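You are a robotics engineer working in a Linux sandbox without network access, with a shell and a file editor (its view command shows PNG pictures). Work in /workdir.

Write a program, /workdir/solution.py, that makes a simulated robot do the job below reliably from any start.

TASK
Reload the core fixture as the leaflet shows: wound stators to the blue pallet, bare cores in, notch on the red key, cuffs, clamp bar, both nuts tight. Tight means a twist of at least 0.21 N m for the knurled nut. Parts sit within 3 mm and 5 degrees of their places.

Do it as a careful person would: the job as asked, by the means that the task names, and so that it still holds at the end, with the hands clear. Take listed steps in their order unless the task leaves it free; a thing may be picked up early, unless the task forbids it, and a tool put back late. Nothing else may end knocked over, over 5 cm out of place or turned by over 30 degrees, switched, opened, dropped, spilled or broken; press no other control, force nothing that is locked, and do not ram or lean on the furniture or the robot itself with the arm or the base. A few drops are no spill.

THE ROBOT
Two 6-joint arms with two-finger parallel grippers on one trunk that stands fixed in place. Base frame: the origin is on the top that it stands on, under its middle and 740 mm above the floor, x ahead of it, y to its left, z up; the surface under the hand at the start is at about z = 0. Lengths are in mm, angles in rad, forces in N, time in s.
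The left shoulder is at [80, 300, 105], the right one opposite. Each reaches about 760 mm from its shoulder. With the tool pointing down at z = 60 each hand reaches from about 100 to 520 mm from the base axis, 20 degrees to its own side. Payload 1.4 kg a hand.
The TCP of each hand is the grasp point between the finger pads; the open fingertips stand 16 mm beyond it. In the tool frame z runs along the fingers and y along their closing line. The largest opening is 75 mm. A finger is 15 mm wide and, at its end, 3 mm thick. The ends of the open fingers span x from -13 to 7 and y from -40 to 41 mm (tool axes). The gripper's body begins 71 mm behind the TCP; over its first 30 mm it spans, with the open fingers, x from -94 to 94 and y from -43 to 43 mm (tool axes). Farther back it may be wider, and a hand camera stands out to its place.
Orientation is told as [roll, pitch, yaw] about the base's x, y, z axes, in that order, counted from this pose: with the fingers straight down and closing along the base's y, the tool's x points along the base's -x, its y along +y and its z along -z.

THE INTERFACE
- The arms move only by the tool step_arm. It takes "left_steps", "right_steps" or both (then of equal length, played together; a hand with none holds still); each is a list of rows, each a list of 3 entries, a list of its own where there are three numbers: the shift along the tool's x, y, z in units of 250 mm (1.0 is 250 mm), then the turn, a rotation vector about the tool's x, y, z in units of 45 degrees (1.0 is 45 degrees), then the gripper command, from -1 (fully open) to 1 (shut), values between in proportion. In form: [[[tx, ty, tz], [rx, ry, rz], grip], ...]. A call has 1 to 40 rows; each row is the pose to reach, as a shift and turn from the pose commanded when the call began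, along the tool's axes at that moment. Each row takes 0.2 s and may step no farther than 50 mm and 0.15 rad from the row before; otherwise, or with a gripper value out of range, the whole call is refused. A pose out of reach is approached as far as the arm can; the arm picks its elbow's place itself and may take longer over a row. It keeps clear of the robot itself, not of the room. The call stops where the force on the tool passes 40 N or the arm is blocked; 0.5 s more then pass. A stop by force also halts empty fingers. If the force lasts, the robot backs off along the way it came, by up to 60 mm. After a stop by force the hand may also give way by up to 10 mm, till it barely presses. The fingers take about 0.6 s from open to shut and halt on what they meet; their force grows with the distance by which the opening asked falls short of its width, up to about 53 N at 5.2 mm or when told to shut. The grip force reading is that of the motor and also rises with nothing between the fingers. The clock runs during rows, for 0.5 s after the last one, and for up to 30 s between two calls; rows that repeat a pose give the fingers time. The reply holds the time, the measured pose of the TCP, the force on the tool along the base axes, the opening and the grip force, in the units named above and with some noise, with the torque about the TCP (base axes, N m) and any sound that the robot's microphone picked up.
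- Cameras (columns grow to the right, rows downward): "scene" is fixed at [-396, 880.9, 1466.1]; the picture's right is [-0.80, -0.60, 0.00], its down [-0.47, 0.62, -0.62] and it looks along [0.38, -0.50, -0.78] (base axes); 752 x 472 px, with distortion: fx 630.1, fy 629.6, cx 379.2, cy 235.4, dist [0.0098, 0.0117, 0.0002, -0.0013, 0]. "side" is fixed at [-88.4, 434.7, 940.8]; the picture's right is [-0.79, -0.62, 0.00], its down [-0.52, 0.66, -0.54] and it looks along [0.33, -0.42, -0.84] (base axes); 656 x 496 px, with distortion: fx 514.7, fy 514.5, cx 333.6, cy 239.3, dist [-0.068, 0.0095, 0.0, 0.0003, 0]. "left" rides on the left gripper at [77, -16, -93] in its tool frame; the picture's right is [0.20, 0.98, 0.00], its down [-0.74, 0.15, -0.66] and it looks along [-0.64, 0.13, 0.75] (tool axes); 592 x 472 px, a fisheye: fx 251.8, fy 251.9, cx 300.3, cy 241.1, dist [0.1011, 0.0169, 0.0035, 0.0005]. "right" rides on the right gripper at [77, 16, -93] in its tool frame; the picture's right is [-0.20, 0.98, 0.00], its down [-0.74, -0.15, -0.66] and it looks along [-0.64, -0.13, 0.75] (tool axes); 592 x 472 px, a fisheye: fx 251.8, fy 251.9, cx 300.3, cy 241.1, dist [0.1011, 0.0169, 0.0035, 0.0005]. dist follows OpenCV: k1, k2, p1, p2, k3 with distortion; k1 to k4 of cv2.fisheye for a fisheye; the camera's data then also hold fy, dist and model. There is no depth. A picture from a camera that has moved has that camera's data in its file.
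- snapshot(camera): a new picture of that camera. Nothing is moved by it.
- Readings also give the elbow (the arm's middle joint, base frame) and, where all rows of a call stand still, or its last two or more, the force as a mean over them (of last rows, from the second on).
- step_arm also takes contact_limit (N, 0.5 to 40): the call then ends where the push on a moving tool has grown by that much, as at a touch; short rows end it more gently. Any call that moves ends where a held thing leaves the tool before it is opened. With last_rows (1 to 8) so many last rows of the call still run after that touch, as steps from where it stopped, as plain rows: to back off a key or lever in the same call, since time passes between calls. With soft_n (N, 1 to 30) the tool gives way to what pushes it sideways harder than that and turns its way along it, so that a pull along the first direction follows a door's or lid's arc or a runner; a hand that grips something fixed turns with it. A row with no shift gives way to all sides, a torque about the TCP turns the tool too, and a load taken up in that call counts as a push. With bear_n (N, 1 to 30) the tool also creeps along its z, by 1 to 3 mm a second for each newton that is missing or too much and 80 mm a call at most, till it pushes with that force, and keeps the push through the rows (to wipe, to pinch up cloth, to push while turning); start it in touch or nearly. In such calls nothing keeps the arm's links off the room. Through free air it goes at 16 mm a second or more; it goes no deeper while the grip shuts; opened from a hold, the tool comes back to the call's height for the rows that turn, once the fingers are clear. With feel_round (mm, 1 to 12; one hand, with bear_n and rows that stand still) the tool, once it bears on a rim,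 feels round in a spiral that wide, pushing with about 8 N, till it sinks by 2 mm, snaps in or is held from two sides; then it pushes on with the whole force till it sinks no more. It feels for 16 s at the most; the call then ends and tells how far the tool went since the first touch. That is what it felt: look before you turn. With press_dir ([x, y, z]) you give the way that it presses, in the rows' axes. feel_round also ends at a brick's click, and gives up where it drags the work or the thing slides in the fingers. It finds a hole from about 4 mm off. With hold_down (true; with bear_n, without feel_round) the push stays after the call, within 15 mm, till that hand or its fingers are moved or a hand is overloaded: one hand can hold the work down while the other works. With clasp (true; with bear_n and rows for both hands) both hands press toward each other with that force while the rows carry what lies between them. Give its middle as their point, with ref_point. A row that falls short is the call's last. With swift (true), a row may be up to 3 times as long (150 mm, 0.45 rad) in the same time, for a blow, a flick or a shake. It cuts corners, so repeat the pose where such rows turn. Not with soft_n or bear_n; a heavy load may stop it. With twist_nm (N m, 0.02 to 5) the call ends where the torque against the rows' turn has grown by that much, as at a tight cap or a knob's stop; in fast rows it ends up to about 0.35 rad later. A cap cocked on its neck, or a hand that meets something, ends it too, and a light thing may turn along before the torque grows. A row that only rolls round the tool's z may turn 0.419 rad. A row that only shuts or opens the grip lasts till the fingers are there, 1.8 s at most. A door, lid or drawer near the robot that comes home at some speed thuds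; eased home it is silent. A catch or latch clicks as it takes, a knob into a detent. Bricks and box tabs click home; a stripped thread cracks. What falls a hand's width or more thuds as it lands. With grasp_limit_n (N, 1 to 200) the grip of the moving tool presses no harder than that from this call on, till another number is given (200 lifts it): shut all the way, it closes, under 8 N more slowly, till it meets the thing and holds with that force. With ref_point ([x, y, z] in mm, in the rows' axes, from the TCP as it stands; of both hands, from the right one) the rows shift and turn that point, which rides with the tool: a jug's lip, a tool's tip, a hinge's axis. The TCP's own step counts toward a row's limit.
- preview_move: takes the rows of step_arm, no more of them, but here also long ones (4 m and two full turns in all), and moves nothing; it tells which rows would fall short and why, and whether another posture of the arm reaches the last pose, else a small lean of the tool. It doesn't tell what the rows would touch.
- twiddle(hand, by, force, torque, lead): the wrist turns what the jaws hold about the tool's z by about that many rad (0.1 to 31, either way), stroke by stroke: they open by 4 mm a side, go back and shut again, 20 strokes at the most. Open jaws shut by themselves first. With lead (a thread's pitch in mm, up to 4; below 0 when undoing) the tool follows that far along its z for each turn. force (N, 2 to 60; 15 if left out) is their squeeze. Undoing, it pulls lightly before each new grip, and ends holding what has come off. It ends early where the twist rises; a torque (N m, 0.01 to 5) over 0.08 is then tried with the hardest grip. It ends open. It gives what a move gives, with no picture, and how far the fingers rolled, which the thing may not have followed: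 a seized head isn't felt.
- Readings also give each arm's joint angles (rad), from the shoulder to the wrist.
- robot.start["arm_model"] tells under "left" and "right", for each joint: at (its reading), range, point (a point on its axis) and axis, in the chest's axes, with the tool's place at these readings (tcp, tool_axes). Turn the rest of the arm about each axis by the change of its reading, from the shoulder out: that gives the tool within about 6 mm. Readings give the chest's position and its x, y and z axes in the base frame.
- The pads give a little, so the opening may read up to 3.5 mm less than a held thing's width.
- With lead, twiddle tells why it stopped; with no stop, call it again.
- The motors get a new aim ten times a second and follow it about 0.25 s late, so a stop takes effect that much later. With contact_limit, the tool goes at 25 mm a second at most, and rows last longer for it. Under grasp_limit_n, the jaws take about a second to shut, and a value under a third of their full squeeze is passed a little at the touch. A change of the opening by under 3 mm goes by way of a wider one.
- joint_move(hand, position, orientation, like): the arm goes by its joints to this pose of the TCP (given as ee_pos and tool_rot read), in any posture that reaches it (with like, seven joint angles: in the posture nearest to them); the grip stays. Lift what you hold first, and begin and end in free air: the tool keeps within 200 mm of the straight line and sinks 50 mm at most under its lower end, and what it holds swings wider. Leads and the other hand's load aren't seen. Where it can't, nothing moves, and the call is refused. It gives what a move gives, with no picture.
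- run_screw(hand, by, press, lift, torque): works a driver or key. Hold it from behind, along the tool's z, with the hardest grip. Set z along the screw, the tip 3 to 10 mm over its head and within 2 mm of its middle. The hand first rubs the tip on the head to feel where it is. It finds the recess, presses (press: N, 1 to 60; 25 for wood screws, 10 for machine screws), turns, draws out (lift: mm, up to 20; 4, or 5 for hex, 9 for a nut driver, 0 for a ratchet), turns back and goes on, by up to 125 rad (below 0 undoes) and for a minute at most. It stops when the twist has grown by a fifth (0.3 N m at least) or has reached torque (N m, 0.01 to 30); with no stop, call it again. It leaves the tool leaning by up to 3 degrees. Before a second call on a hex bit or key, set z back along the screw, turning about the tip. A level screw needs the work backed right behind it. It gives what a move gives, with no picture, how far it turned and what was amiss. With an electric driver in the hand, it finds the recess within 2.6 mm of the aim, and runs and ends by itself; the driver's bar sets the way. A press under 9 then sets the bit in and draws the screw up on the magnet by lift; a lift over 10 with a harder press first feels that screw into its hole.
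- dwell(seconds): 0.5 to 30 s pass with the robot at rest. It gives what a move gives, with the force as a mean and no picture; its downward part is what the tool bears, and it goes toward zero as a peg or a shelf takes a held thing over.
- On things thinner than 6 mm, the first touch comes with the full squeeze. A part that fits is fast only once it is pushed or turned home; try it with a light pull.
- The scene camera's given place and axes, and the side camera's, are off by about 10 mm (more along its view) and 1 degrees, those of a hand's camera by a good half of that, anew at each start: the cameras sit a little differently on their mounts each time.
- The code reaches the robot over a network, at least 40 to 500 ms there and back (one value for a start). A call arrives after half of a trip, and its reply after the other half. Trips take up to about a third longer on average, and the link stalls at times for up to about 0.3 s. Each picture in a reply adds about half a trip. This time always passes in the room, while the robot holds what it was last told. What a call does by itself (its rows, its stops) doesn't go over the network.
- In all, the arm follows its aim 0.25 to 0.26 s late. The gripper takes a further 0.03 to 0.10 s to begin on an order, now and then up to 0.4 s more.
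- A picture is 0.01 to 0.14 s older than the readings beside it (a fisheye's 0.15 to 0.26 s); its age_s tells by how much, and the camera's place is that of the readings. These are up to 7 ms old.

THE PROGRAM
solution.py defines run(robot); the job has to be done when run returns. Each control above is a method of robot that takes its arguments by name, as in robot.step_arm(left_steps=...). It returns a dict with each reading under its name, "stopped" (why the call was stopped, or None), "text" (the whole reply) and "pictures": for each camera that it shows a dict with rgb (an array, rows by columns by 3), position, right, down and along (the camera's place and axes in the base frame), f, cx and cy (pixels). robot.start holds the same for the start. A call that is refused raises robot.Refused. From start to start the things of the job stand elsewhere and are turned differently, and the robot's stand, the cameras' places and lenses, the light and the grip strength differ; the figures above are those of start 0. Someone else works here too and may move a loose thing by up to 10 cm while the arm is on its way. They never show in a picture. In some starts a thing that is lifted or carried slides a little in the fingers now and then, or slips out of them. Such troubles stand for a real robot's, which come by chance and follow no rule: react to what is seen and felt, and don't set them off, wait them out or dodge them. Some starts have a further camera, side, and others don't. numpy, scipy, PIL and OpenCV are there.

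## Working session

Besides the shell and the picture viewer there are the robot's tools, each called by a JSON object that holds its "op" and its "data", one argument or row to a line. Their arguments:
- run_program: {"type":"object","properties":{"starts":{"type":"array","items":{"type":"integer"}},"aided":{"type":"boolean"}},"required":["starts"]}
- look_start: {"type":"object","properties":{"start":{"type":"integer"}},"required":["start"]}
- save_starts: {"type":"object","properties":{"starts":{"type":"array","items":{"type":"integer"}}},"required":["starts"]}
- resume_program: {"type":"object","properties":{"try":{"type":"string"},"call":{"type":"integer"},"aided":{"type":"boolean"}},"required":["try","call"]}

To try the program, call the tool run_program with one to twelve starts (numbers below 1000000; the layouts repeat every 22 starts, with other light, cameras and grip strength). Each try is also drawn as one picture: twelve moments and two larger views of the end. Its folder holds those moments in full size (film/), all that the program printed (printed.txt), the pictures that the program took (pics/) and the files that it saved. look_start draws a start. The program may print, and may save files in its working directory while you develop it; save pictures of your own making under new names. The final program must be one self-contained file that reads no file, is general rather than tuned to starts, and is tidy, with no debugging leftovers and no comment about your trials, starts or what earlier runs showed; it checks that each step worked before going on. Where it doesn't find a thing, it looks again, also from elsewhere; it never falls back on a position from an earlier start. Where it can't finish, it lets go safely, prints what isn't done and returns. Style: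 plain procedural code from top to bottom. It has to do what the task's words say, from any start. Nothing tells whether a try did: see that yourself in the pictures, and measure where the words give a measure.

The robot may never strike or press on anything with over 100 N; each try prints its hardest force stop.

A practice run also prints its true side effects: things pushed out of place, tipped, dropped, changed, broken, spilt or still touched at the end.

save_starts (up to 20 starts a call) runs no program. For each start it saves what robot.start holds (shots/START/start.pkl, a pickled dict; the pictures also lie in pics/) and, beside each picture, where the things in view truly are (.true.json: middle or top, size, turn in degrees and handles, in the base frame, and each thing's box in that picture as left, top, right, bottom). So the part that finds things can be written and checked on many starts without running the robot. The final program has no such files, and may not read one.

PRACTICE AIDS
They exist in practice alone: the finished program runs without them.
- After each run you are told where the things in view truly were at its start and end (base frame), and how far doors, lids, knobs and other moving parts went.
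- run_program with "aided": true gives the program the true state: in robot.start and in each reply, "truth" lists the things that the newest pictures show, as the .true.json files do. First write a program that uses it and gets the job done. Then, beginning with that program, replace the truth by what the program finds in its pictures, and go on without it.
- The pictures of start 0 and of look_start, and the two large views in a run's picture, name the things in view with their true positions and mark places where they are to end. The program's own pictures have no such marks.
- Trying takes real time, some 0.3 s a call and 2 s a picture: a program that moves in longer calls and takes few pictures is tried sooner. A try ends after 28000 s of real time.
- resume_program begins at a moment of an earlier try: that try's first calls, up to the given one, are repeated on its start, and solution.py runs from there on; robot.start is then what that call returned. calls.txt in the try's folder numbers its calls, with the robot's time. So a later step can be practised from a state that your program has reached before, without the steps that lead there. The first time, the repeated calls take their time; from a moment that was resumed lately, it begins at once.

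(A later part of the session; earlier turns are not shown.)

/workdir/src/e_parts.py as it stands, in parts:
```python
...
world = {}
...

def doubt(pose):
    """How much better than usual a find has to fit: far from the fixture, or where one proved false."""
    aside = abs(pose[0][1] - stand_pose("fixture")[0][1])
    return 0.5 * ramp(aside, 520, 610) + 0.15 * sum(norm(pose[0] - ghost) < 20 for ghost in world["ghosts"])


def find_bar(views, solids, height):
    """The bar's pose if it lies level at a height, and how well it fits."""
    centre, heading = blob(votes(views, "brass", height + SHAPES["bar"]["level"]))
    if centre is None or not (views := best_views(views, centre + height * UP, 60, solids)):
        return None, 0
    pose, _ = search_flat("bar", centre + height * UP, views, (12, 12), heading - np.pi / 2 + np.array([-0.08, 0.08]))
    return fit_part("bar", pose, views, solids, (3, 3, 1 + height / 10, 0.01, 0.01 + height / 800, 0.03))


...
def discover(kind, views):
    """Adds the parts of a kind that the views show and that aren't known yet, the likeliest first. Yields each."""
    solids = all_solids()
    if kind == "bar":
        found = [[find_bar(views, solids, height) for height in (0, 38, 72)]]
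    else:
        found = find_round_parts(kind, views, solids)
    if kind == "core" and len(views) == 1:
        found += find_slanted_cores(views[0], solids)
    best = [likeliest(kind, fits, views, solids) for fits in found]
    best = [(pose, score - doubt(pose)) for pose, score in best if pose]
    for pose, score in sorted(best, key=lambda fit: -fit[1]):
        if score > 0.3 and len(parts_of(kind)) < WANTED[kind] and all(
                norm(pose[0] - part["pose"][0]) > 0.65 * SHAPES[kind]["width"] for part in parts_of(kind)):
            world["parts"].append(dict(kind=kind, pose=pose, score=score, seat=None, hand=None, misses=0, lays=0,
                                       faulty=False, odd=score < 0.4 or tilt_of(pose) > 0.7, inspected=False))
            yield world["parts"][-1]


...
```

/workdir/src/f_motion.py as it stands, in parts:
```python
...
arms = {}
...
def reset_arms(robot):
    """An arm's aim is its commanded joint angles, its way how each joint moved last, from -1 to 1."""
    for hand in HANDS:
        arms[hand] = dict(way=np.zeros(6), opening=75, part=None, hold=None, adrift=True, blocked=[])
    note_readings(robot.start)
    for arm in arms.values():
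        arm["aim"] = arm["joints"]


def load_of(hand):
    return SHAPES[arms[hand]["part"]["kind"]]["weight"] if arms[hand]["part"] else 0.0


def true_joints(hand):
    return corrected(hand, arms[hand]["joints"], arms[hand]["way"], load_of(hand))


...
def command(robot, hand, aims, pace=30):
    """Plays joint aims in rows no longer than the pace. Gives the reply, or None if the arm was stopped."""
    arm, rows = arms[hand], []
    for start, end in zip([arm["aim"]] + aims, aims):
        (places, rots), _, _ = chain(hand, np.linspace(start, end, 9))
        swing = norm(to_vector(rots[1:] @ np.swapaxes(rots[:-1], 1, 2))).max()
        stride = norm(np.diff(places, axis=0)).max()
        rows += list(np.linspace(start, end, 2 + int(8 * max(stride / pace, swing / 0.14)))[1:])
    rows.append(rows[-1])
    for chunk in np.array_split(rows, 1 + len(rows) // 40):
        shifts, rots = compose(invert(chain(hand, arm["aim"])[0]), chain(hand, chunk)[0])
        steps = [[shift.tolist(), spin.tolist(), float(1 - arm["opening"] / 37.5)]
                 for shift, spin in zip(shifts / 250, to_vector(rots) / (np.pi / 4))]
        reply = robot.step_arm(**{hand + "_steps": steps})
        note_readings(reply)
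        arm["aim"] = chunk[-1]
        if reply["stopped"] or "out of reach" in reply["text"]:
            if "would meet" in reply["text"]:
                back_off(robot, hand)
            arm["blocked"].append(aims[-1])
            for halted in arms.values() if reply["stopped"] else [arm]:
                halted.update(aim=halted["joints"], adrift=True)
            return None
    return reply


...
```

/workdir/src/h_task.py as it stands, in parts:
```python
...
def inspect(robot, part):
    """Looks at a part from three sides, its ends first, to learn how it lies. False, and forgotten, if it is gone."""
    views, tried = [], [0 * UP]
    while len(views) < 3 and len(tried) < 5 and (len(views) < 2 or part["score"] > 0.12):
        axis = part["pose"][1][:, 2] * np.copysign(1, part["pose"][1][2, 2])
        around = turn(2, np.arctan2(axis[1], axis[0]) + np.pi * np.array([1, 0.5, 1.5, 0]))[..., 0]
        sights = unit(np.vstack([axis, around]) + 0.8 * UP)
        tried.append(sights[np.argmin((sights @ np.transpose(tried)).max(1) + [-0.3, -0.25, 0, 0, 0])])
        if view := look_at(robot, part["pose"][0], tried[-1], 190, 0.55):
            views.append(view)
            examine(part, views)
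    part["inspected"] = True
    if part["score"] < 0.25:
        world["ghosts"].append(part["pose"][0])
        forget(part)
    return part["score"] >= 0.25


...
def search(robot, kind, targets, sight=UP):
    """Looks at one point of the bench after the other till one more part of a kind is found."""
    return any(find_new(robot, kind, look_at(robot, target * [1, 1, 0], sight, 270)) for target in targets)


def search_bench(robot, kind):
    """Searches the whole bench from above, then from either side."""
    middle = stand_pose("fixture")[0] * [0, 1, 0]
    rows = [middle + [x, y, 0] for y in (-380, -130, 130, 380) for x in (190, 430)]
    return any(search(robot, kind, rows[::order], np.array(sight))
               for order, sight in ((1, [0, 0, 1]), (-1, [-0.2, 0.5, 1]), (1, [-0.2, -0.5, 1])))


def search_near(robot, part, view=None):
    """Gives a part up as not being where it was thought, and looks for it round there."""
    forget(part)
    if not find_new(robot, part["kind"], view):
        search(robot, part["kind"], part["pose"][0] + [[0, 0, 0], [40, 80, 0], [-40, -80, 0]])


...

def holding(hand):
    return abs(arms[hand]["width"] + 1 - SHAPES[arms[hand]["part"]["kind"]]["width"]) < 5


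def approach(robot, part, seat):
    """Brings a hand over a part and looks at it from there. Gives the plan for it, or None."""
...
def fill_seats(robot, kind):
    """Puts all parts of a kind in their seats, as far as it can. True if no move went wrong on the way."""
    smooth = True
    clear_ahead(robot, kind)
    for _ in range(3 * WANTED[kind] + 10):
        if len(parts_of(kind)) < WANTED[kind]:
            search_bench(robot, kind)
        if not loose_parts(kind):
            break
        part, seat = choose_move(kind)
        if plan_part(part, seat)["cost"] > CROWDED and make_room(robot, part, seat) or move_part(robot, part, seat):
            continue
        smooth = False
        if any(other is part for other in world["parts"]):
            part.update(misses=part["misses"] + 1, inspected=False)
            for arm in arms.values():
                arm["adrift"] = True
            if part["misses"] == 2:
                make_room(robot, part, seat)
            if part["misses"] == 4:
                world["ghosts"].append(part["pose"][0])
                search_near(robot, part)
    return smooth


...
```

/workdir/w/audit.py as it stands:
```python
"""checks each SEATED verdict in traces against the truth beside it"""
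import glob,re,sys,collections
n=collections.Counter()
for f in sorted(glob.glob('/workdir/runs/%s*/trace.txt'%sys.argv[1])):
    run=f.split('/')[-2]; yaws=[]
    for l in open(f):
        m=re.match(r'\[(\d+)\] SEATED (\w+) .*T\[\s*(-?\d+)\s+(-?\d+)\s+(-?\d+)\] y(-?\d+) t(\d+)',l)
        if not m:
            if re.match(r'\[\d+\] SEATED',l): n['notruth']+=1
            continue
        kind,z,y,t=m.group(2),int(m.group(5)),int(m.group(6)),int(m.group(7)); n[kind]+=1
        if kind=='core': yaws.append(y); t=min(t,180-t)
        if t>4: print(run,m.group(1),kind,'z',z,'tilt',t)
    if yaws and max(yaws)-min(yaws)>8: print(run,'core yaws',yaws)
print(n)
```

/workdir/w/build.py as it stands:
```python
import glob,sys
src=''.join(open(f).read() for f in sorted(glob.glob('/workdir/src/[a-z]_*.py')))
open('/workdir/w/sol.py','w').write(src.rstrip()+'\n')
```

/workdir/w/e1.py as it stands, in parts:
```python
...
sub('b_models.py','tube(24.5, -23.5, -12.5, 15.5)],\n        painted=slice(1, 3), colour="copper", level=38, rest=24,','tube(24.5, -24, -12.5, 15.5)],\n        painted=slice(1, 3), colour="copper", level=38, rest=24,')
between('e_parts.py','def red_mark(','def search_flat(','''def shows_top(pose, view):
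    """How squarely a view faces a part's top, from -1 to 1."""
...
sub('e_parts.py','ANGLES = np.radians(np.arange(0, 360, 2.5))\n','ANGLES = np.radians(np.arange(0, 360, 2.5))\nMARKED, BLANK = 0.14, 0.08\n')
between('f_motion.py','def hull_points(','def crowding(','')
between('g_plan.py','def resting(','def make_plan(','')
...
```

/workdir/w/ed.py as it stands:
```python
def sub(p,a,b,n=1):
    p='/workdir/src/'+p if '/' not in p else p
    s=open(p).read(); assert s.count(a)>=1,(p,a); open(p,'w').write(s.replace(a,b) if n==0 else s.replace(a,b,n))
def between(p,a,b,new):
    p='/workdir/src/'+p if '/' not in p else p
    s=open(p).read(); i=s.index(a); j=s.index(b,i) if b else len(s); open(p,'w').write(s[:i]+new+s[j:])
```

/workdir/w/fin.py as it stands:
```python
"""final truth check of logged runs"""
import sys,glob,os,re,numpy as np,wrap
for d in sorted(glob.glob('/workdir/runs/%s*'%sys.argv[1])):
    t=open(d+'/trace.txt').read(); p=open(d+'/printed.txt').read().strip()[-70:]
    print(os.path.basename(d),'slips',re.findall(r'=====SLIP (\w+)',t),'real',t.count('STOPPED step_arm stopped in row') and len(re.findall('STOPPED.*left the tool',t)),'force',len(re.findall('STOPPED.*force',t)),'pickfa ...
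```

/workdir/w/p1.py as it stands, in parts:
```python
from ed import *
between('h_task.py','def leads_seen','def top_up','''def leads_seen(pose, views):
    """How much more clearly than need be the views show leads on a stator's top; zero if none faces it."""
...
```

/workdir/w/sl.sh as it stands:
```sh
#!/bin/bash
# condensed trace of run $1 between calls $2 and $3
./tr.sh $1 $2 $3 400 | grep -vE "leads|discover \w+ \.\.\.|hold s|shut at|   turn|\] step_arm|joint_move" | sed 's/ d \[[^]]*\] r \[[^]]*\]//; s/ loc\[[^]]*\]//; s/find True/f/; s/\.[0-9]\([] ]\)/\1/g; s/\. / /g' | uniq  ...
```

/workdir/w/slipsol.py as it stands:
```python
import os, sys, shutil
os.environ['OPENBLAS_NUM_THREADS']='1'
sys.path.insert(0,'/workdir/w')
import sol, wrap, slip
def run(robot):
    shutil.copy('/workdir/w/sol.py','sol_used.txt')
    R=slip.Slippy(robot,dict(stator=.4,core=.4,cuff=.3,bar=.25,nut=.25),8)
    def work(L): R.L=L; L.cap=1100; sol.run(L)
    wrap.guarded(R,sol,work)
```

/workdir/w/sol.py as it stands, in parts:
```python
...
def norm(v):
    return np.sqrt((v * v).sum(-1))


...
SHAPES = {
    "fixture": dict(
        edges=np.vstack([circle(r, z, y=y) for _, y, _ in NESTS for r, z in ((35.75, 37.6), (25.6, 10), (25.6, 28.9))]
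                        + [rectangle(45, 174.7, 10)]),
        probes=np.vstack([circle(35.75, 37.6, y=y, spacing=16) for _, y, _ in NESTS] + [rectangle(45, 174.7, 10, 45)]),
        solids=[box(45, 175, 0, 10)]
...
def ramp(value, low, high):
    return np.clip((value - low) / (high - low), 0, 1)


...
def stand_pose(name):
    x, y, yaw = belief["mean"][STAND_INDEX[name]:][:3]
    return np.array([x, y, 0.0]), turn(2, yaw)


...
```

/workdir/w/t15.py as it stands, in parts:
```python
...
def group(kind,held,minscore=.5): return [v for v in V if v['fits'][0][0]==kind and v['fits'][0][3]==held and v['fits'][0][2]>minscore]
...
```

```bash
cd /workdir/w; cat > p2.py <<'E'
from ed import *
sub('f_motion.py','''def true_joints(hand):''','''def holding(hand):
    return abs(arms[hand]["width"] + 1 - SHAPES[arms[hand]["part"]["kind"]]["width"]) < 5


def true_joints(hand):''')
sub('h_task.py','''def holding(hand):
    return abs(arms[hand]["width"] + 1 - SHAPES[arms[hand]["part"]["kind"]]["width"]) < 5


''','')
sub('f_motion.py','''            arm["blocked"].append(aims[-1])
''','''            if not arm["part"] or holding(hand):
                arm["blocked"].append(aims[-1])
''')
sub('f_motion.py','''    """An arm's aim is its commanded joint angles, its way how each joint moved last, from -1 to 1."""''','''    """An arm's aim is its commanded joint angles, its way how each joint moved last, from -1 to 1.

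    It is adrift after a stop, and shuns the postures on the way to which it was blocked.
    """''')
sub('f_motion.py','''def load_of(hand):''','''def unblock():
    for arm in arms.values():
        arm["blocked"].clear()


def load_of(hand):''')
sub('h_task.py','''    smooth = True
    clear_ahead''','''    smooth = True
    unblock()
    clear_ahead''')
sub('h_task.py','''                world["ghosts"].append(part["pose"][0])
                search_near(robot, part)''','''                unblock()
                world["ghosts"].append(part["pose"][0])
                search_near(robot, part)''')
between('h_task.py','def search_bench','def search_near','''def search_bench(robot, kind):
    """Searches the bench from above, then from either side, and at last its two ends."""
    middle, rows = stand_pose("fixture")[0][1], np.array([-380, -130, 130, 380])
    return any(search(robot, kind, np.array([[x, middle + y, 0] for y in along for x in (190, 430)]),
                      np.array([-0.4 * abs(aside), aside, 1]))
               for along, aside in ((rows, 0), (-rows, 0.5), (rows, -0.5), ([550], -0.5), ([-550], 0.5)))


''')
between('e_parts.py','def doubt','def find_bar','''def doubt(pose, views):
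    """How much better than usual a find has to fit: at an end of the bench seen from afar, or where one was false."""
    aside = abs(pose[0][1] - stand_pose("fixture")[0][1])
    remote = max(norm(pose[0] - view["pose"][0]) for view in views) > 340
    return 0.5 * remote * ramp(aside, 520, 610) + 0.15 * sum(norm(pose[0] - ghost) < 20 for ghost in world["ghosts"])


''')
sub('e_parts.py','score - doubt(pose))','score - doubt(pose, views))')
E
python p2.py && python build.py && python lint.py | grep -v "const _"; for r in 393 394; do echo == $r; ./sl.sh 035_start$r 40 210 130 | grep -B4 -A1 "=====SLIP" | grep -v STOPPED; done
```

```text
unused fn run
no doc: []
blank runs 0
== 393
[40] plan stator [283 -49 31 ] t18 y-28 right c5 seat ('stator', 1) th0 
[42] f s0.58 t19 T[302 -46 31] y138 t17
[42] plan stator [283 -50 30] t19 y-28 right c1 seat ('stator', 1) th0 
[45] width 55.0
[47] =====SLIP stator row 6
== 394
[40] plan stator [297 161 27] t0 y131 right c3 seat ('stator', 0) th0 
[42] f s0.63 t2 T[308 161 29] y-82 t0
[42] plan stator [301 162 28] t2 y131 right c-2 seat ('stator', 0) th0 
[48] width 55.6
[50] =====SLIP stator row 15
--
[76] plan stator [347 -81 25] t0 y59 right c5 seat ('stator', 0) th0 
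[78] f s0.64 t0 T[356 -81 25] y-173 t0
[78] plan stator [347 -81 25] t0 y59 right c0 seat ('stator', 0) th0 
[81] width 55.4
[83] =====SLIP stator row 8
--
[141] f s0.77 t89 T[319 82 28] y51 t90
[141] plan stator [308 82 27] t89 y135 left c26 seat None th0 [120 -40 31] t23 y149
[144] width 54.9
[145] SET_DOWN
[146] =====SLIP stator row 10
```

```bash
cd /workdir/w; cat > slipstat.py <<'E'
import glob,re,sys,collections
tries=0;rows=[]
for pat in sys.argv[1:]:
  for f in sorted(glob.glob('/workdir/runs/%s*/trace.txt'%pat)):
    L=open(f).read().split('\n'); tries+=1
    for i,l in enumerate(L):
        if 'STOPPED' in l and 'dev slip' not in l and 'force' not in l:
            kind=[m.group(1) for x in L[:i] if (m:=re.search(r'plan (\w+)',x))][-1]
            nxt=[x for x in L[i+1:i+60] if re.search(r'(examine|find|discover).*T\[',x)]
            stage=[x for x in L[i+1:i+6] if re.search('BRING|wobble|PICK|find|turn',x)]
            rows.append((f.split('/')[-2],l.split()[0],kind,l.split('STOPPED')[1][10:60],stage and stage[0].split()[1],nxt and re.search(r'T\[.*',nxt[0]).group(0)))
print(tries,len(rows))
for r in rows: print(*r)
E
python slipstat.py 023 026 029 | cut -c1-170
```

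```text
36 11
023_start289 [47] stator stopped in row 7 (right hand): the held thing left find T[323  52  42] y-57 t0
023_start291 [130] core stopped in row 8 (left hand): the held thing left  BRING T[445 427  13] y160 t0
023_start295 [150] core stopped in row 8 (left hand): the held thing left  find T[184 301  17] y142 t0
026_start330 [178] core stopped in row 8 (right hand): the held thing left BRING T[123 148  13] y-107 t0
026_start339 [140] core stopped in row 8 (left hand): the held thing left  BRING T[169 312  22] y3 t167
026_start339 [354] nut stopped in row 8 (right hand): the held thing left BRING T[288 -89   9] y-35 t0
026_start340 [127] core stopped in row 10 (right hand): the held thing lef BRING T[142   5  13] y-146 t0
026_start344 [48] stator stopped in row 8 (right hand): the held thing left BRING T[ 328 -340   28] y172 t90
029_start359 [181] core stopped in row 5 (right hand): the held thing left BRING T[ 89 -96  13] y-176 t0
029_start371 [47] stator stopped in row 22 (right hand): the held thing lef BRING T[ 276 -152   45] y85 t129
029_start371 [100] stator stopped in row 8 (right hand): the held thing left find T[ 275 -150   46] y90 t152
```

```bash
cd /workdir/w; python fake.py 131 | tail -2; sed -i 's/dict(stator=.4,core=.4,cuff=.3,bar=.25,nut=.25),8/dict(stator=.08,core=.12,cuff=.12,bar=.7,nut=.7),7/' slipsol.py; cp slipsol.py ../solution.py
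```

```text
The fixture is reloaded.
3548 rows
```

{"op": "run_program", "data": {
  "starts": [396,397,398,399,400,401,402,403,404,405,406,408],
  "aided": true
}}

```text
start 396: the program ran to its end; ended at 928 s after 390 calls; force stops 0; side effects: none; picture: runs/036_start396/film.png
truly, at the start (base frame, mm): small wound stator middle [166.0, -111.0, 25.0], turned 169.0 degrees; small bare core middle [286.0, 208.0, 17.0], turned -22.0 degrees; nylon cuff middle [326.0, 52.0, 9.0], turned -103.0 degrees; small wound stator middle [342.0, -258.0, 29.0], turned 70.0 degrees; small bare core middle [95.0, 128.0, 13.0], turned -107.0 degrees; nylon cuff middle [334.0, -27.0, 9.0], turned 13.0 degrees; small wound stator middle [466.0, -348.0, 25.0], turned 11.0 degrees; small bare core middle [474.0, 251.0, 13.0], turned -158.0 degrees; nylon cuff middle [345.0, -202.0, 9.0], turned 145.0 degrees; small wound stator middle [350.0, -143.0, 25.0], turned -112.0 degrees; small bare core middle [189.0, 341.0, 13.0], turned 109.0 degrees; nylon cuff middle [151.0, -11.0, 9.0], turned -58.0 degrees; clamp bar middle [431.0, -88.0, 16.0], turned -88.0 degrees; knurled nut middle [189.0, -289.0, 9.0], turned 167.0 degrees; knurled nut middle [512.0, -359.0, 9.0], turned 128.0 degrees; mandrel nut middle [390.0, 445.0, 12.0], turned -90.0 degrees
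truly, at the end (base frame, mm): small wound stator middle [241.0, -394.0, 35.0], turned 34.0 degrees; small bare core middle [245.0, 46.0, 43.0], turned -90.0 degrees; nylon cuff middle [245.0, -122.0, 58.0], turned -9.0 degrees; small wound stator middle [319.0, -316.0, 35.0], turned 36.0 degrees; small bare core middle [245.0, -206.0, 43.0], turned -91.0 degrees; nylon cuff middle [244.0, 46.0, 58.0], turned -82.0 degrees; small wound stator middle [319.0, -394.0, 35.0], turned -26.0 degrees; small bare core middle [245.0, -122.0, 43.0], turned -91.0 degrees; nylon cuff middle [245.0, -205.0, 58.0], turned 65.0 degrees; small wound stator middle [241.0, -316.0, 35.0], turned -128.0 degrees; small bare core middle [245.0, -38.0, 43.0], turned -90.0 degrees; nylon cuff middle [245.0, -38.0, 58.0], turned -70.0 degrees; clamp bar middle [322.0, -73.0, 27.0], turned -97.0 degrees; knurled nut middle [189.0, -289.0, 9.0], turned 167.0 degrees; knurled nut middle [512.0, -359.0, 9.0], turned 128.0 degrees; blue pole middle [239.0, 473.0, 25.0], turned 180.0 degrees
Not done: clamp bar onto the studs; both nuts tight.

start 397: the program ran to its end; ended at 1255 s after 496 calls; force stops 0; side effects: none; picture: runs/036_start397/film.png
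truly, at the start (base frame, mm): small wound stator middle [161.0, 182.0, 29.0], turned 17.0 degrees; small bare core middle [258.0, 179.0, 17.0], turned -74.0 degrees; nylon cuff middle [154.0, -17.0, 9.0], turned 104.0 degrees; small wound stator middle [319.0, -127.0, 25.0], turned -121.0 degrees; small bare core middle [336.0, 50.0, 13.0], turned 98.0 degrees; nylon cuff middle [333.0, -33.0, 9.0], turned -99.0 degrees; small wound stator middle [381.0, -368.0, 29.0], turned -105.0 degrees; small bare core middle [473.0, 235.0, 13.0], turned -161.0 degrees; nylon cuff middle [482.0, 147.0, 9.0], turned -37.0 degrees; small wound stator middle [308.0, -31.0, 41.0], turned 6.0 degrees; small bare core middle [283.0, 264.0, 17.0], turned 22.0 degrees; nylon cuff middle [375.0, -292.0, 9.0], turned -106.0 degrees; clamp bar middle [430.0, -80.0, 16.0], turned -90.0 degrees; knurled nut middle [297.0, -267.0, 9.0], turned -12.0 degrees; knurled nut middle [359.0, -206.0, 9.0], turned 128.0 degrees; mandrel nut middle [390.0, 445.0, 12.0], turned -90.0 degrees
truly, at the end (base frame, mm): small wound stator middle [319.0, -316.0, 35.0], turned -57.0 degrees; small bare core middle [245.0, -38.0, 43.0], turned -90.0 degrees; nylon cuff middle [245.0, -205.0, 57.0], turned -84.0 degrees; small wound stator middle [241.0, -316.0, 35.0], turned 123.0 degrees; small bare core middle [245.0, -206.0, 43.0], turned -91.0 degrees; nylon cuff middle [245.0, -38.0, 57.0], turned -107.0 degrees; small wound stator middle [319.0, -394.0, 35.0], turned -58.0 degrees; small bare core middle [245.0, -122.0, 43.0], turned -89.0 degrees; nylon cuff middle [245.0, 46.0, 57.0], turned 155.0 degrees; small wound stator middle [241.0, -393.0, 35.0], turned -168.0 degrees; small bare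 core middle [245.0, 46.0, 43.0], turned -91.0 degrees; nylon cuff middle [245.0, -122.0, 57.0], turned -18.0 degrees; clamp bar middle [245.0, -80.0, 82.0], turned -90.0 degrees; knurled nut middle [245.0, 4.0, 83.0], turned -38.0 degrees; knurled nut middle [245.0, -164.0, 83.0], turned 174.0 degrees; blue pole middle [239.0, 473.0, 25.0], turned 180.0 degrees
The fixture is reloaded.

start 398: the program ran to its end; ended at 1694 s after 648 calls; force stops 0; side effects: none; picture: runs/036_start398/film.png
truly, at the start (base frame, mm): small wound stator middle [356.0, -210.0, 25.0], turned 99.0 degrees; small bare core middle [161.0, -123.0, 13.0], turned -179.0 degrees; nylon cuff middle [374.0, 79.0, 9.0], turned 82.0 degrees; small wound stator middle [245.0, -38.0, 43.0], turned -90.0 degrees; small bare core middle [283.0, 159.0, 17.0], turned 56.0 degrees; nylon cuff middle [348.0, -75.0, 9.0], turned 56.0 degrees; small wound stator middle [178.0, 147.0, 32.0], turned 12.0 degrees; small bare core middle [441.0, 176.0, 13.0], turned -103.0 degrees; nylon cuff middle [573.0, -303.0, 9.0], turned -119.0 degrees; small wound stator middle [337.0, -2.0, 28.0], turned -169.0 degrees; small bare core middle [155.0, 354.0, 13.0], turned 120.0 degrees; nylon cuff middle [334.0, -156.0, 9.0], turned -91.0 degrees; clamp bar middle [427.0, -74.0, 16.0], turned -90.0 degrees; knurled nut middle [124.0, -205.0, 9.0], turned 74.0 degrees; knurled nut middle [459.0, -449.0, 9.0], turned 103.0 degrees; mandrel nut middle [390.0, 445.0, 12.0], turned -90.0 degrees
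truly, at the end (base frame, mm): small wound stator middle [319.0, -394.0, 35.0], turned -126.0 degrees; small bare core middle [245.0, -206.0, 43.0], turned -90.0 degrees; nylon cuff middle [245.0, 46.0, 57.0], turned 41.0 degrees; small wound stator middle [241.0, -315.0, 35.0], turned -98.0 degrees; small bare core middle [245.0, 46.0, 43.0], turned -90.0 degrees; nylon cuff middle [245.0, -38.0, 57.0], turned 41.0 degrees; small wound stator middle [241.0, -394.0, 35.0], turned -115.0 degrees; small bare core middle [245.0, -122.0, 43.0], turned -90.0 degrees; nylon cuff middle [245.0, -206.0, 57.0], turned 52.0 degrees; small wound stator middle [319.0, -316.0, 35.0], turned 120.0 degrees; small bare core middle [245.0, -38.0, 43.0], turned -90.0 degrees; nylon cuff middle [245.0, -122.0, 57.0], turned 17.0 degrees; clamp bar middle [244.0, -81.0, 82.0], turned -90.0 degrees; knurled nut middle [245.0, 4.0, 83.0], turned 135.0 degrees; knurled nut middle [245.0, -164.0, 83.0], turned 23.0 degrees; blue pole middle [239.0, 473.0, 25.0], turned 180.0 degrees
The fixture is reloaded.

start 399: the program ran to its end; ended at 1294 s after 514 calls; force stops 0; side effects: none; picture: runs/036_start399/film.png
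truly, at the start (base frame, mm): small wound stator middle [297.0, 266.0, 29.0], turned -144.0 degrees; small bare core middle [429.0, 185.0, 13.0], turned 101.0 degrees; nylon cuff middle [325.0, 55.0, 9.0], turned -85.0 degrees; small wound stator middle [412.0, -292.0, 31.0], turned 82.0 degrees; small bare core middle [405.0, 280.0, 13.0], turned -5.0 degrees; nylon cuff middle [320.0, -103.0, 9.0], turned -107.0 degrees; small wound stator middle [325.0, 50.0, 42.0], turned -57.0 degrees; small bare core middle [168.0, 1.0, 13.0], turned -139.0 degrees; nylon cuff middle [177.0, -266.0, 9.0], turned -145.0 degrees; small wound stator middle [438.0, -417.0, 25.0], turned 167.0 degrees; small bare core middle [51.0, 118.0, 13.0], turned 55.0 degrees; nylon cuff middle [454.0, -309.0, 13.0], turned 37.0 degrees; clamp bar middle [448.0, -68.0, 16.0], turned -86.0 degrees; knurled nut middle [352.0, -24.0, 9.0], turned 128.0 degrees; knurled nut middle [362.0, -170.0, 9.0], turned 176.0 degrees; grey core tray middle [289.0, 210.0, 7.0], turned -90.0 degrees
truly, at the end (base frame, mm): small wound stator middle [242.0, -316.0, 35.0], turned 119.0 degrees; small bare core middle [245.0, -122.0, 43.0], turned -90.0 degrees; nylon cuff middle [245.0, 46.0, 58.0], turned -171.0 degrees; small wound stator middle [319.0, -316.0, 35.0], turned 136.0 degrees; small bare core middle [245.0, 46.0, 43.0], turned -90.0 degrees; nylon cuff middle [245.0, -122.0, 58.0], turned -15.0 degrees; small wound stator middle [241.0, -394.0, 35.0], turned 19.0 degrees; small bare core middle [245.0, -38.0, 43.0], turned -90.0 degrees; nylon cuff middle [127.0, -278.0, 9.0], turned 90.0 degrees; small wound stator middle [319.0, -394.0, 35.0], turned 123.0 degrees; small bare core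 middle [245.0, -206.0, 43.0], turned -89.0 degrees; nylon cuff middle [245.0, -38.0, 58.0], turned 147.0 degrees; clamp bar middle [448.0, -68.0, 16.0], turned -86.0 degrees; knurled nut middle [352.0, -24.0, 9.0], turned 128.0 degrees; knurled nut middle [362.0, -170.0, 9.0], turned 176.0 degrees; blue pole middle [239.0, 473.0, 25.0], turned 180.0 degrees
Not done: cuffs onto the cores; clamp bar onto the studs; both nuts tight.

start 400: the program ran to its end; ended at 1390 s after 608 calls; force stops 0; side effects: fx nut on the floor; fx core was dropped, not set down; fx nut was dropped, not set down; picture: runs/036_start400/film.png
truly, at the start (base frame, mm): small wound stator middle [101.0, -12.0, 25.0], turned -119.0 degrees; small bare core middle [347.0, 29.0, 13.0], turned 104.0 degrees; nylon cuff middle [444.0, 185.0, 9.0], turned 102.0 degrees; small wound stator middle [306.0, -93.0, 31.0], turned -174.0 degrees; small bare core middle [267.0, 170.0, 17.0], turned 178.0 degrees; nylon cuff middle [348.0, -44.0, 9.0], turned 17.0 degrees; small wound stator middle [403.0, -312.0, 25.0], turned -153.0 degrees; small bare core middle [69.0, 145.0, 13.0], turned 84.0 degrees; nylon cuff middle [128.0, -62.0, 9.0], turned 78.0 degrees; small wound stator middle [503.0, -352.0, 25.0], turned 65.0 degrees; small bare core middle [207.0, 339.0, 13.0], turned -15.0 degrees; nylon cuff middle [322.0, -186.0, 9.0], turned -108.0 degrees; clamp bar middle [446.0, -93.0, 16.0], turned -89.0 degrees; knurled nut middle [138.0, -219.0, 9.0], turned 120.0 degrees; knurled nut middle [379.0, -445.0, 9.0], turned 161.0 degrees; mandrel nut middle [390.0, 445.0, 12.0], turned -90.0 degrees
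truly, at the end (base frame, mm): small wound stator middle [241.0, -316.0, 35.0], turned 36.0 degrees; small bare core middle [245.0, -206.0, 43.0], turned -91.0 degrees; nylon cuff middle [245.0, 46.0, 58.0], turned -49.0 degrees; small wound stator middle [241.0, -395.0, 35.0], turned 90.0 degrees; small bare core middle [245.0, -122.0, 43.0], turned -90.0 degrees; nylon cuff middle [245.0, -38.0, 58.0], turned 65.0 degrees; small wound stator middle [319.0, -315.0, 35.0], turned 172.0 degrees; small bare core middle [245.0, 46.0, 43.0], turned -90.0 degrees; nylon cuff middle [245.0, -122.0, 57.0], turned 141.0 degrees; small wound stator middle [319.0, -394.0, 35.0], turned 33.0 degrees; small bare core middle [245.0, -38.0, 43.0], turned -90.0 degrees; nylon cuff middle [245.0, -206.0, 57.0], turned 3.0 degrees; clamp bar middle [245.0, -79.0, 82.0], turned -90.0 degrees; knurled nut middle [-272.0, -44.0, -731.0], turned 46.0 degrees; knurled nut middle [245.0, -164.0, 83.0], turned -26.0 degrees; blue pole middle [239.0, 473.0, 25.0], turned 180.0 degrees
Not done: both nuts tight.

start 401: the program ran to its end; ended at 2272 s after 913 calls; force stops 0; side effects: fx bar was dropped, not set down; fx core was dropped, not set down; fx core was dropped, not set down; fx nut was dropped, not set down; picture: runs/036_start401/film.png
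truly, at the start (base frame, mm): small wound stator middle [163.0, 426.0, 25.0], turned -95.0 degrees; small bare core middle [133.0, 184.0, 13.0], turned 175.0 degrees; nylon cuff middle [358.0, 98.0, 9.0], turned -91.0 degrees; small wound stator middle [319.0, 319.0, 29.0], turned -116.0 degrees; small bare core middle [425.0, 434.0, 13.0], turned 160.0 degrees; nylon cuff middle [74.0, -77.0, 9.0], turned -8.0 degrees; small wound stator middle [435.0, -196.0, 25.0], turned 118.0 degrees; small bare core middle [280.0, 466.0, 13.0], turned 161.0 degrees; nylon cuff middle [316.0, -29.0, 9.0], turned 124.0 degrees; small wound stator middle [315.0, 65.0, 34.0], turned 15.0 degrees; small bare core middle [437.0, 266.0, 13.0], turned -69.0 degrees; nylon cuff middle [343.0, -115.0, 9.0], turned -96.0 degrees; clamp bar middle [438.0, 26.0, 16.0], turned -86.0 degrees; knurled nut middle [371.0, -286.0, 9.0], turned -71.0 degrees; knurled nut middle [524.0, -251.0, 9.0], turned -98.0 degrees; grey core tray middle [288.0, 300.0, 7.0], turned -90.0 degrees
truly, at the end (base frame, mm): small wound stator middle [241.0, -217.0, 35.0], turned 17.0 degrees; small bare core middle [245.0, -106.0, 43.0], turned 90.0 degrees; nylon cuff middle [245.0, 62.0, 57.0], turned 157.0 degrees; small wound stator middle [319.0, -217.0, 35.0], turned 106.0 degrees; small bare core middle [245.0, 146.0, 43.0], turned -91.0 degrees; nylon cuff middle [244.0, 146.0, 57.0], turned -139.0 degrees; small wound stator middle [319.0, -294.0, 35.0], turned 126.0 degrees; small bare core middle [245.0, 62.0, 43.0], turned -89.0 degrees; nylon cuff middle [245.0, -22.0, 57.0], turned -149.0 degrees; small wound stator middle [241.0, -294.0, 35.0], turned -48.0 degrees; small bare core middle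 [245.0, -22.0, 43.0], turned -90.0 degrees; nylon cuff middle [244.0, -106.0, 57.0], turned -104.0 degrees; clamp bar middle [245.0, 21.0, 82.0], turned -90.0 degrees; knurled nut middle [245.0, -64.0, 83.0], turned -64.0 degrees; knurled nut middle [245.0, 104.0, 83.0], turned -1.0 degrees; blue pole middle [239.0, 573.0, 25.0], turned 180.0 degrees
The fixture is reloaded.

start 402: the program ran to its end; ended at 1121 s after 418 calls; force stops 0; side effects: none; picture: runs/036_start402/film.png
truly, at the start (base frame, mm): small wound stator middle [166.0, -3.0, 25.0], turned -146.0 degrees; small bare core middle [421.0, 315.0, 13.0], turned 172.0 degrees; nylon cuff middle [346.0, 97.0, 9.0], turned -148.0 degrees; small wound stator middle [297.0, -26.0, 38.0], turned -82.0 degrees; small bare core middle [405.0, 210.0, 13.0], turned -15.0 degrees; nylon cuff middle [316.0, 4.0, 11.0], turned -93.0 degrees; small wound stator middle [310.0, -117.0, 30.0], turned 101.0 degrees; small bare core middle [82.0, 90.0, 13.0], turned -4.0 degrees; nylon cuff middle [349.0, -183.0, 9.0], turned -28.0 degrees; small wound stator middle [420.0, -295.0, 25.0], turned -42.0 degrees; small bare core middle [250.0, 388.0, 13.0], turned -114.0 degrees; nylon cuff middle [258.0, -445.0, 9.0], turned 124.0 degrees; clamp bar middle [467.0, -36.0, 16.0], turned -85.0 degrees; knurled nut middle [609.0, -236.0, 9.0], turned -113.0 degrees; knurled nut middle [143.0, -118.0, 9.0], turned -62.0 degrees; grey core tray middle [233.0, 272.0, 7.0], turned -89.0 degrees
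truly, at the end (base frame, mm): small wound stator middle [241.0, -344.0, 35.0], turned -157.0 degrees; small bare core middle [245.0, -72.0, 43.0], turned -90.0 degrees; nylon cuff middle [245.0, 97.0, 58.0], turned -174.0 degrees; small wound stator middle [241.0, -265.0, 35.0], turned -29.0 degrees; small bare core middle [245.0, 96.0, 43.0], turned -91.0 degrees; nylon cuff middle [245.0, 12.0, 58.0], turned 167.0 degrees; small wound stator middle [319.0, -344.0, 35.0], turned 63.0 degrees; small bare core middle [245.0, -156.0, 43.0], turned -90.0 degrees; nylon cuff middle [245.0, -156.0, 58.0], turned -18.0 degrees; small wound stator middle [319.0, -266.0, 35.0], turned -79.0 degrees; small bare core middle [245.0, 12.0, 43.0], turned -90.0 degrees; nylon cuff middle [245.0, -72.0, 58.0], turned -97.0 degrees; clamp bar middle [244.0, -30.0, 82.0], turned -90.0 degrees; knurled nut middle [439.0, -327.0, 9.0], turned -157.0 degrees; knurled nut middle [63.0, -109.0, 9.0], turned -133.0 degrees; blue pole middle [239.0, 523.0, 25.0], turned 180.0 degrees
Not done: both nuts tight.

start 403: the program ran to its end; ended at 1352 s after 528 calls; force stops 0; side effects: none; picture: runs/036_start403/film.png
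truly, at the start (base frame, mm): small wound stator middle [274.0, 203.0, 25.0], turned 151.0 degrees; small bare core middle [92.0, -88.0, 13.0], turned -178.0 degrees; nylon cuff middle [334.0, -75.0, 9.0], turned -55.0 degrees; small wound stator middle [324.0, -206.0, 25.0], turned 15.0 degrees; small bare core middle [425.0, 50.0, 13.0], turned 97.0 degrees; nylon cuff middle [471.0, 164.0, 9.0], turned 112.0 degrees; small wound stator middle [444.0, -577.0, 28.0], turned -40.0 degrees; small bare core middle [229.0, 99.0, 17.0], turned 25.0 degrees; nylon cuff middle [350.0, -161.0, 13.0], turned -68.0 degrees; small wound stator middle [395.0, -112.0, 28.0], turned -140.0 degrees; small bare core middle [132.0, 131.0, 13.0], turned 155.0 degrees; nylon cuff middle [172.0, -370.0, 9.0], turned 69.0 degrees; clamp bar middle [456.0, -173.0, 16.0], turned -96.0 degrees; knurled nut middle [330.0, -325.0, 9.0], turned -86.0 degrees; knurled nut middle [434.0, -502.0, 9.0], turned -167.0 degrees; mandrel nut middle [390.0, 345.0, 12.0], turned -90.0 degrees
truly, at the end (base frame, mm): small wound stator middle [241.0, -417.0, 35.0], turned -4.0 degrees; small bare core middle [245.0, -138.0, 43.0], turned -90.0 degrees; nylon cuff middle [245.0, -138.0, 57.0], turned 43.0 degrees; small wound stator middle [319.0, -416.0, 35.0], turned 139.0 degrees; small bare core middle [245.0, -54.0, 43.0], turned -90.0 degrees; nylon cuff middle [245.0, -54.0, 57.0], turned -91.0 degrees; small wound stator middle [318.0, -494.0, 35.0], turned -42.0 degrees; small bare core middle [245.0, -306.0, 43.0], turned -90.0 degrees; nylon cuff middle [245.0, -306.0, 57.0], turned 144.0 degrees; small wound stator middle [241.0, -494.0, 35.0], turned 172.0 degrees; small bare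 core middle [245.0, -222.0, 43.0], turned -89.0 degrees; nylon cuff middle [245.0, -222.0, 57.0], turned 133.0 degrees; clamp bar middle [245.0, -181.0, 82.0], turned -90.0 degrees; knurled nut middle [245.0, -264.0, 83.0], turned 21.0 degrees; knurled nut middle [245.0, -96.0, 83.0], turned 134.0 degrees; red pole middle [239.0, 497.0, 25.0], turned 180.0 degrees
The fixture is reloaded.

start 404: the program ran to its end; ended at 1621 s after 601 calls; force stops 0; side effects: none; picture: runs/036_start404/film.png
truly, at the start (base frame, mm): small wound stator middle [160.0, 197.0, 25.0], turned -109.0 degrees; small bare core middle [435.0, 249.0, 13.0], turned 84.0 degrees; nylon cuff middle [335.0, 227.0, 9.0], turned -83.0 degrees; small wound stator middle [245.0, 162.0, 43.0], turned -90.0 degrees; small bare core middle [291.0, 344.0, 17.0], turned -121.0 degrees; nylon cuff middle [171.0, -13.0, 9.0], turned 110.0 degrees; small wound stator middle [323.0, 163.0, 34.0], turned 51.0 degrees; small bare core middle [189.0, 326.0, 13.0], turned -84.0 degrees; nylon cuff middle [377.0, 45.0, 9.0], turned -107.0 degrees; small wound stator middle [315.0, -44.0, 42.0], turned -28.0 degrees; small bare core middle [145.0, 459.0, 13.0], turned 47.0 degrees; nylon cuff middle [320.0, -44.0, 9.0], turned -79.0 degrees; clamp bar middle [475.0, 2.0, 16.0], turned -83.0 degrees; knurled nut middle [358.0, 155.0, 12.0], turned -82.0 degrees; knurled nut middle [432.0, -210.0, 9.0], turned -74.0 degrees; grey core tray middle [305.0, 396.0, 7.0], turned -87.0 degrees
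truly, at the end (base frame, mm): small wound stator middle [319.0, -116.0, 35.0], turned -154.0 degrees; small bare core middle [245.0, 246.0, 43.0], turned -90.0 degrees; nylon cuff middle [245.0, 246.0, 58.0], turned -91.0 degrees; small wound stator middle [241.0, -116.0, 35.0], turned 81.0 degrees; small bare core middle [245.0, -6.0, 43.0], turned -90.0 degrees; nylon cuff middle [245.0, -6.0, 57.0], turned 33.0 degrees; small wound stator middle [319.0, -194.0, 35.0], turned 59.0 degrees; small bare core middle [245.0, 162.0, 43.0], turned -91.0 degrees; nylon cuff middle [245.0, 162.0, 58.0], turned -145.0 degrees; small wound stator middle [241.0, -194.0, 35.0], turned 64.0 degrees; small bare core middle [245.0, 78.0, 43.0], turned -90.0 degrees; nylon cuff middle [245.0, 78.0, 57.0], turned 148.0 degrees; clamp bar middle [246.0, 119.0, 82.0], turned -90.0 degrees; knurled nut middle [245.0, 36.0, 83.0], turned 25.0 degrees; knurled nut middle [148.0, 62.0, 9.0], turned -52.0 degrees; grey core tray middle [305.0, 396.0, 7.0], turned -87.0 degrees
Not done: both nuts tight.

start 405: the program ran to its end; ended at 2237 s after 754 calls; force stops 2, the hardest at 40 N; side effects: none; picture: runs/036_start405/film.png
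truly, at the start (base frame, mm): small wound stator middle [130.0, -4.0, 30.0], turned 105.0 degrees; small bare core middle [89.0, 468.0, 13.0], turned 142.0 degrees; nylon cuff middle [434.0, 374.0, 9.0], turned 140.0 degrees; small wound stator middle [298.0, -13.0, 25.0], turned 153.0 degrees; small bare core middle [454.0, 281.0, 13.0], turned -179.0 degrees; nylon cuff middle [284.0, 136.0, 9.0], turned 110.0 degrees; small wound stator middle [299.0, 292.0, 34.0], turned 135.0 degrees; small bare core middle [21.0, 127.0, 13.0], turned 107.0 degrees; nylon cuff middle [406.0, -266.0, 9.0], turned -43.0 degrees; small wound stator middle [378.0, -151.0, 25.0], turned -115.0 degrees; small bare core middle [180.0, 300.0, 17.0], turned 143.0 degrees; nylon cuff middle [107.0, 82.0, 9.0], turned -117.0 degrees; clamp bar middle [380.0, 70.0, 16.0], turned -90.0 degrees; knurled nut middle [132.0, -61.0, 9.0], turned 139.0 degrees; knurled nut middle [284.0, -90.0, 9.0], turned -44.0 degrees; grey core tray middle [236.0, 350.0, 7.0], turned -90.0 degrees
truly, at the end (base frame, mm): small wound stator middle [191.0, -244.0, 35.0], turned 91.0 degrees; small bare core middle [195.0, 196.0, 43.0], turned -90.0 degrees; nylon cuff middle [434.0, 374.0, 9.0], turned 140.0 degrees; small wound stator middle [269.0, -243.0, 35.0], turned 74.0 degrees; small bare core middle [195.0, 28.0, 46.0], turned 143.0 degrees; nylon cuff middle [284.0, 136.0, 9.0], turned 110.0 degrees; small wound stator middle [191.0, -167.0, 35.0], turned 38.0 degrees; small bare core middle [195.0, 112.0, 43.0], turned -90.0 degrees; nylon cuff middle [406.0, -266.0, 9.0], turned -43.0 degrees; small wound stator middle [269.0, -166.0, 35.0], turned 146.0 degrees; small bare core middle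 [195.0, -56.0, 43.0], turned -90.0 degrees; nylon cuff middle [107.0, 82.0, 9.0], turned -117.0 degrees; clamp bar middle [380.0, 70.0, 16.0], turned -90.0 degrees; knurled nut middle [132.0, -61.0, 9.0], turned 139.0 degrees; knurled nut middle [288.0, -84.0, 9.0], turned -41.0 degrees; blue pole middle [257.0, 623.0, 25.0], turned 180.0 degrees
Not done: bare cores into the fixture; cuffs onto the cores; clamp bar onto the studs; both nuts tight.

start 406: the program ran to its end; ended at 2398 s after 887 calls; force stops 0; side effects: none; picture: runs/036_start406/film.png
truly, at the start (base frame, mm): small wound stator middle [310.0, -80.0, 30.0], turned 100.0 degrees; small bare core middle [131.0, 188.0, 13.0], turned 119.0 degrees; nylon cuff middle [342.0, -173.0, 9.0], turned -78.0 degrees; small wound stator middle [147.0, 81.0, 25.0], turned 136.0 degrees; small bare core middle [245.0, 43.0, 17.0], turned -61.0 degrees; nylon cuff middle [465.0, 111.0, 9.0], turned -138.0 degrees; small wound stator middle [336.0, -280.0, 31.0], turned -12.0 degrees; small bare core middle [97.0, -101.0, 13.0], turned -63.0 degrees; nylon cuff middle [354.0, -324.0, 12.0], turned -64.0 degrees; small wound stator middle [379.0, -464.0, 29.0], turned 17.0 degrees; small bare core middle [144.0, -9.0, 13.0], turned -156.0 degrees; nylon cuff middle [164.0, -219.0, 9.0], turned -78.0 degrees; clamp bar middle [446.0, -193.0, 16.0], turned -88.0 degrees; knurled nut middle [424.0, -428.0, 9.0], turned -105.0 degrees; knurled nut middle [315.0, -240.0, 9.0], turned 8.0 degrees; mandrel nut middle [390.0, 345.0, 12.0], turned -90.0 degrees
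truly, at the end (base frame, mm): small wound stator middle [319.0, -416.0, 35.0], turned 149.0 degrees; small bare core middle [245.0, 29.0, 42.0], turned -91.0 degrees; nylon cuff middle [342.0, -173.0, 9.0], turned -78.0 degrees; small wound stator middle [241.0, -494.0, 35.0], turned -138.0 degrees; small bare core middle [245.0, -222.0, 43.0], turned -90.0 degrees; nylon cuff middle [465.0, 111.0, 9.0], turned -138.0 degrees; small wound stator middle [241.0, -416.0, 35.0], turned -74.0 degrees; small bare core middle [245.0, -54.0, 43.0], turned -91.0 degrees; nylon cuff middle [356.0, -327.0, 9.0], turned -63.0 degrees; small wound stator middle [319.0, -494.0, 35.0], turned -100.0 degrees; small bare core middle [248.0, 49.0, 17.0], turned -84.0 degrees; nylon cuff middle [164.0, -219.0, 9.0], turned -78.0 degrees; clamp bar middle [446.0, -193.0, 16.0], turned -88.0 degrees; knurled nut middle [424.0, -428.0, 9.0], turned -105.0 degrees; knurled nut middle [315.0, -240.0, 9.0], turned 8.0 degrees; red pole middle [239.0, 497.0, 25.0], turned 180.0 degrees
Not done: bare cores into the fixture; cuffs onto the cores; clamp bar onto the studs; both nuts tight.

start 408: the program ran to its end; ended at 1699 s after 642 calls; force stops 0; side effects: none; picture: runs/036_start408/film.png
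truly, at the start (base frame, mm): small wound stator middle [247.0, 123.0, 36.0], turned -16.0 degrees; small bare core middle [130.0, 6.0, 13.0], turned -54.0 degrees; nylon cuff middle [332.0, 56.0, 9.0], turned -90.0 degrees; small wound stator middle [305.0, 1.0, 31.0], turned 98.0 degrees; small bare core middle [322.0, 204.0, 17.0], turned -170.0 degrees; nylon cuff middle [135.0, -141.0, 9.0], turned -109.0 degrees; small wound stator middle [403.0, -304.0, 25.0], turned -161.0 degrees; small bare core middle [474.0, 152.0, 13.0], turned 11.0 degrees; nylon cuff middle [320.0, -85.0, 9.0], turned 105.0 degrees; small wound stator middle [308.0, -172.0, 30.0], turned 94.0 degrees; small bare core middle [58.0, 107.0, 13.0], turned -17.0 degrees; nylon cuff middle [446.0, -367.0, 9.0], turned 147.0 degrees; clamp bar middle [426.0, -73.0, 16.0], turned -98.0 degrees; knurled nut middle [185.0, -212.0, 9.0], turned -165.0 degrees; knurled nut middle [314.0, -243.0, 9.0], turned -89.0 degrees; grey core tray middle [298.0, 198.0, 7.0], turned -88.0 degrees
truly, at the end (base frame, mm): small wound stator middle [319.0, -394.0, 35.0], turned -56.0 degrees; small bare core middle [245.0, 46.0, 43.0], turned -90.0 degrees; nylon cuff middle [244.0, 46.0, 57.0], turned 44.0 degrees; small wound stator middle [319.0, -316.0, 35.0], turned 153.0 degrees; small bare core middle [245.0, -122.0, 43.0], turned 90.0 degrees; nylon cuff middle [245.0, -206.0, 57.0], turned 42.0 degrees; small wound stator middle [241.0, -394.0, 35.0], turned 91.0 degrees; small bare core middle [245.0, -38.0, 43.0], turned -90.0 degrees; nylon cuff middle [245.0, -122.0, 57.0], turned -169.0 degrees; small wound stator middle [241.0, -317.0, 35.0], turned 49.0 degrees; small bare core middle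 [245.0, -206.0, 43.0], turned -90.0 degrees; nylon cuff middle [245.0, -39.0, 57.0], turned -98.0 degrees; clamp bar middle [245.0, -81.0, 82.0], turned -90.0 degrees; knurled nut middle [245.0, -164.0, 83.0], turned -127.0 degrees; knurled nut middle [245.0, 4.0, 83.0], turned 36.0 degrees; blue pole middle [239.0, 473.0, 25.0], turned 180.0 degrees
The fixture is reloaded.
```

```bash
cd /workdir; cp w/final_024.py solution.py; cd w; python fin.py 036 | cut -c1-210; python audit.py 036
```

```text
036_start396 slips ['bar'] real 0 force 0 pickfail 0 notseated 0 | [390] end 1172s real 65s cpu | Not done: clamp bar onto the studs; both nuts tight.
036_start397 slips ['core'] real 0 force 0 pickfail 1 notseated 0 | [496] end 1616s real 110s cpu | The fixture is reloaded.
036_start398 slips ['bar', 'nut', 'nut', 'nut', 'nut', 'nut', 'nut'] real 0 force 0 pickfail 0 notseated 0 | [648] end 2082s real 141s cpu | The fixture is reloaded.
036_start399 slips ['cuff'] real 2 force 0 pickfail 2 notseated 0 | [514] end 1582s real 185s cpu | done: cuffs onto the cores; clamp bar onto the studs; both nuts tight.
036_start400 slips ['core', 'cuff', 'nut', 'nut', 'nut'] real 0 force 0 pickfail 0 notseated 1 | [607] end 1713s real 101s cpu | Not done: both nuts tight.
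036_start401 slips ['core', 'core', 'cuff', 'bar', 'nut', 'nut', 'nut'] real 1 force 0 pickfail 1 notseated 2 | [913] end 2949s real 252s cpu | The fixture is reloaded.
036_start402 slips ['nut', 'nut', 'nut'] real 0 force 0 pickfail 0 notseated 0 | [418] end 1456s real 181s cpu | Not done: both nuts tight.
036_start403 slips ['nut', 'nut'] real 1 force 0 pickfail 1 notseated 0 | [528] end 1785s real 92s cpu | The fixture is reloaded.
036_start404 slips ['nut', 'nut', 'nut', 'nut'] real 2 force 0 pickfail 2 notseated 0 | [601] end 1943s real 158s cpu | Not done: both nuts tight.
036_start405 slips ['stator', 'core', 'core'] real 0 force 2 pickfail 1 notseated 0 | [754] end 3016s real 647s cpu | ture; cuffs onto the cores; clamp bar onto the studs; both nuts tight.
036_start406 slips ['stator'] real 1 force 0 pickfail 0 notseated 14 | [887] end 2976s real 355s cpu | ture; cuffs onto the cores; clamp bar onto the studs; both nuts tight.
036_start408 slips ['core', 'cuff', 'bar', 'nut', 'nut', 'nut', 'nut'] real 0 force 0 pickfail 0 notseated 0 | [642] end 2135s real 131s cpu | The fixture is reloaded.
036_start401 core yaws [-90, -89, -90, 90, -90, -90, -89, 90, -90, -90, -89, 90]
036_start408 core yaws [-90, -91, -90, 91, -90, -90, -91, 91]
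Counter({'stator': 144, 'core': 70, 'cuff': 51, 'nut': 12, 'bar': 11})
```

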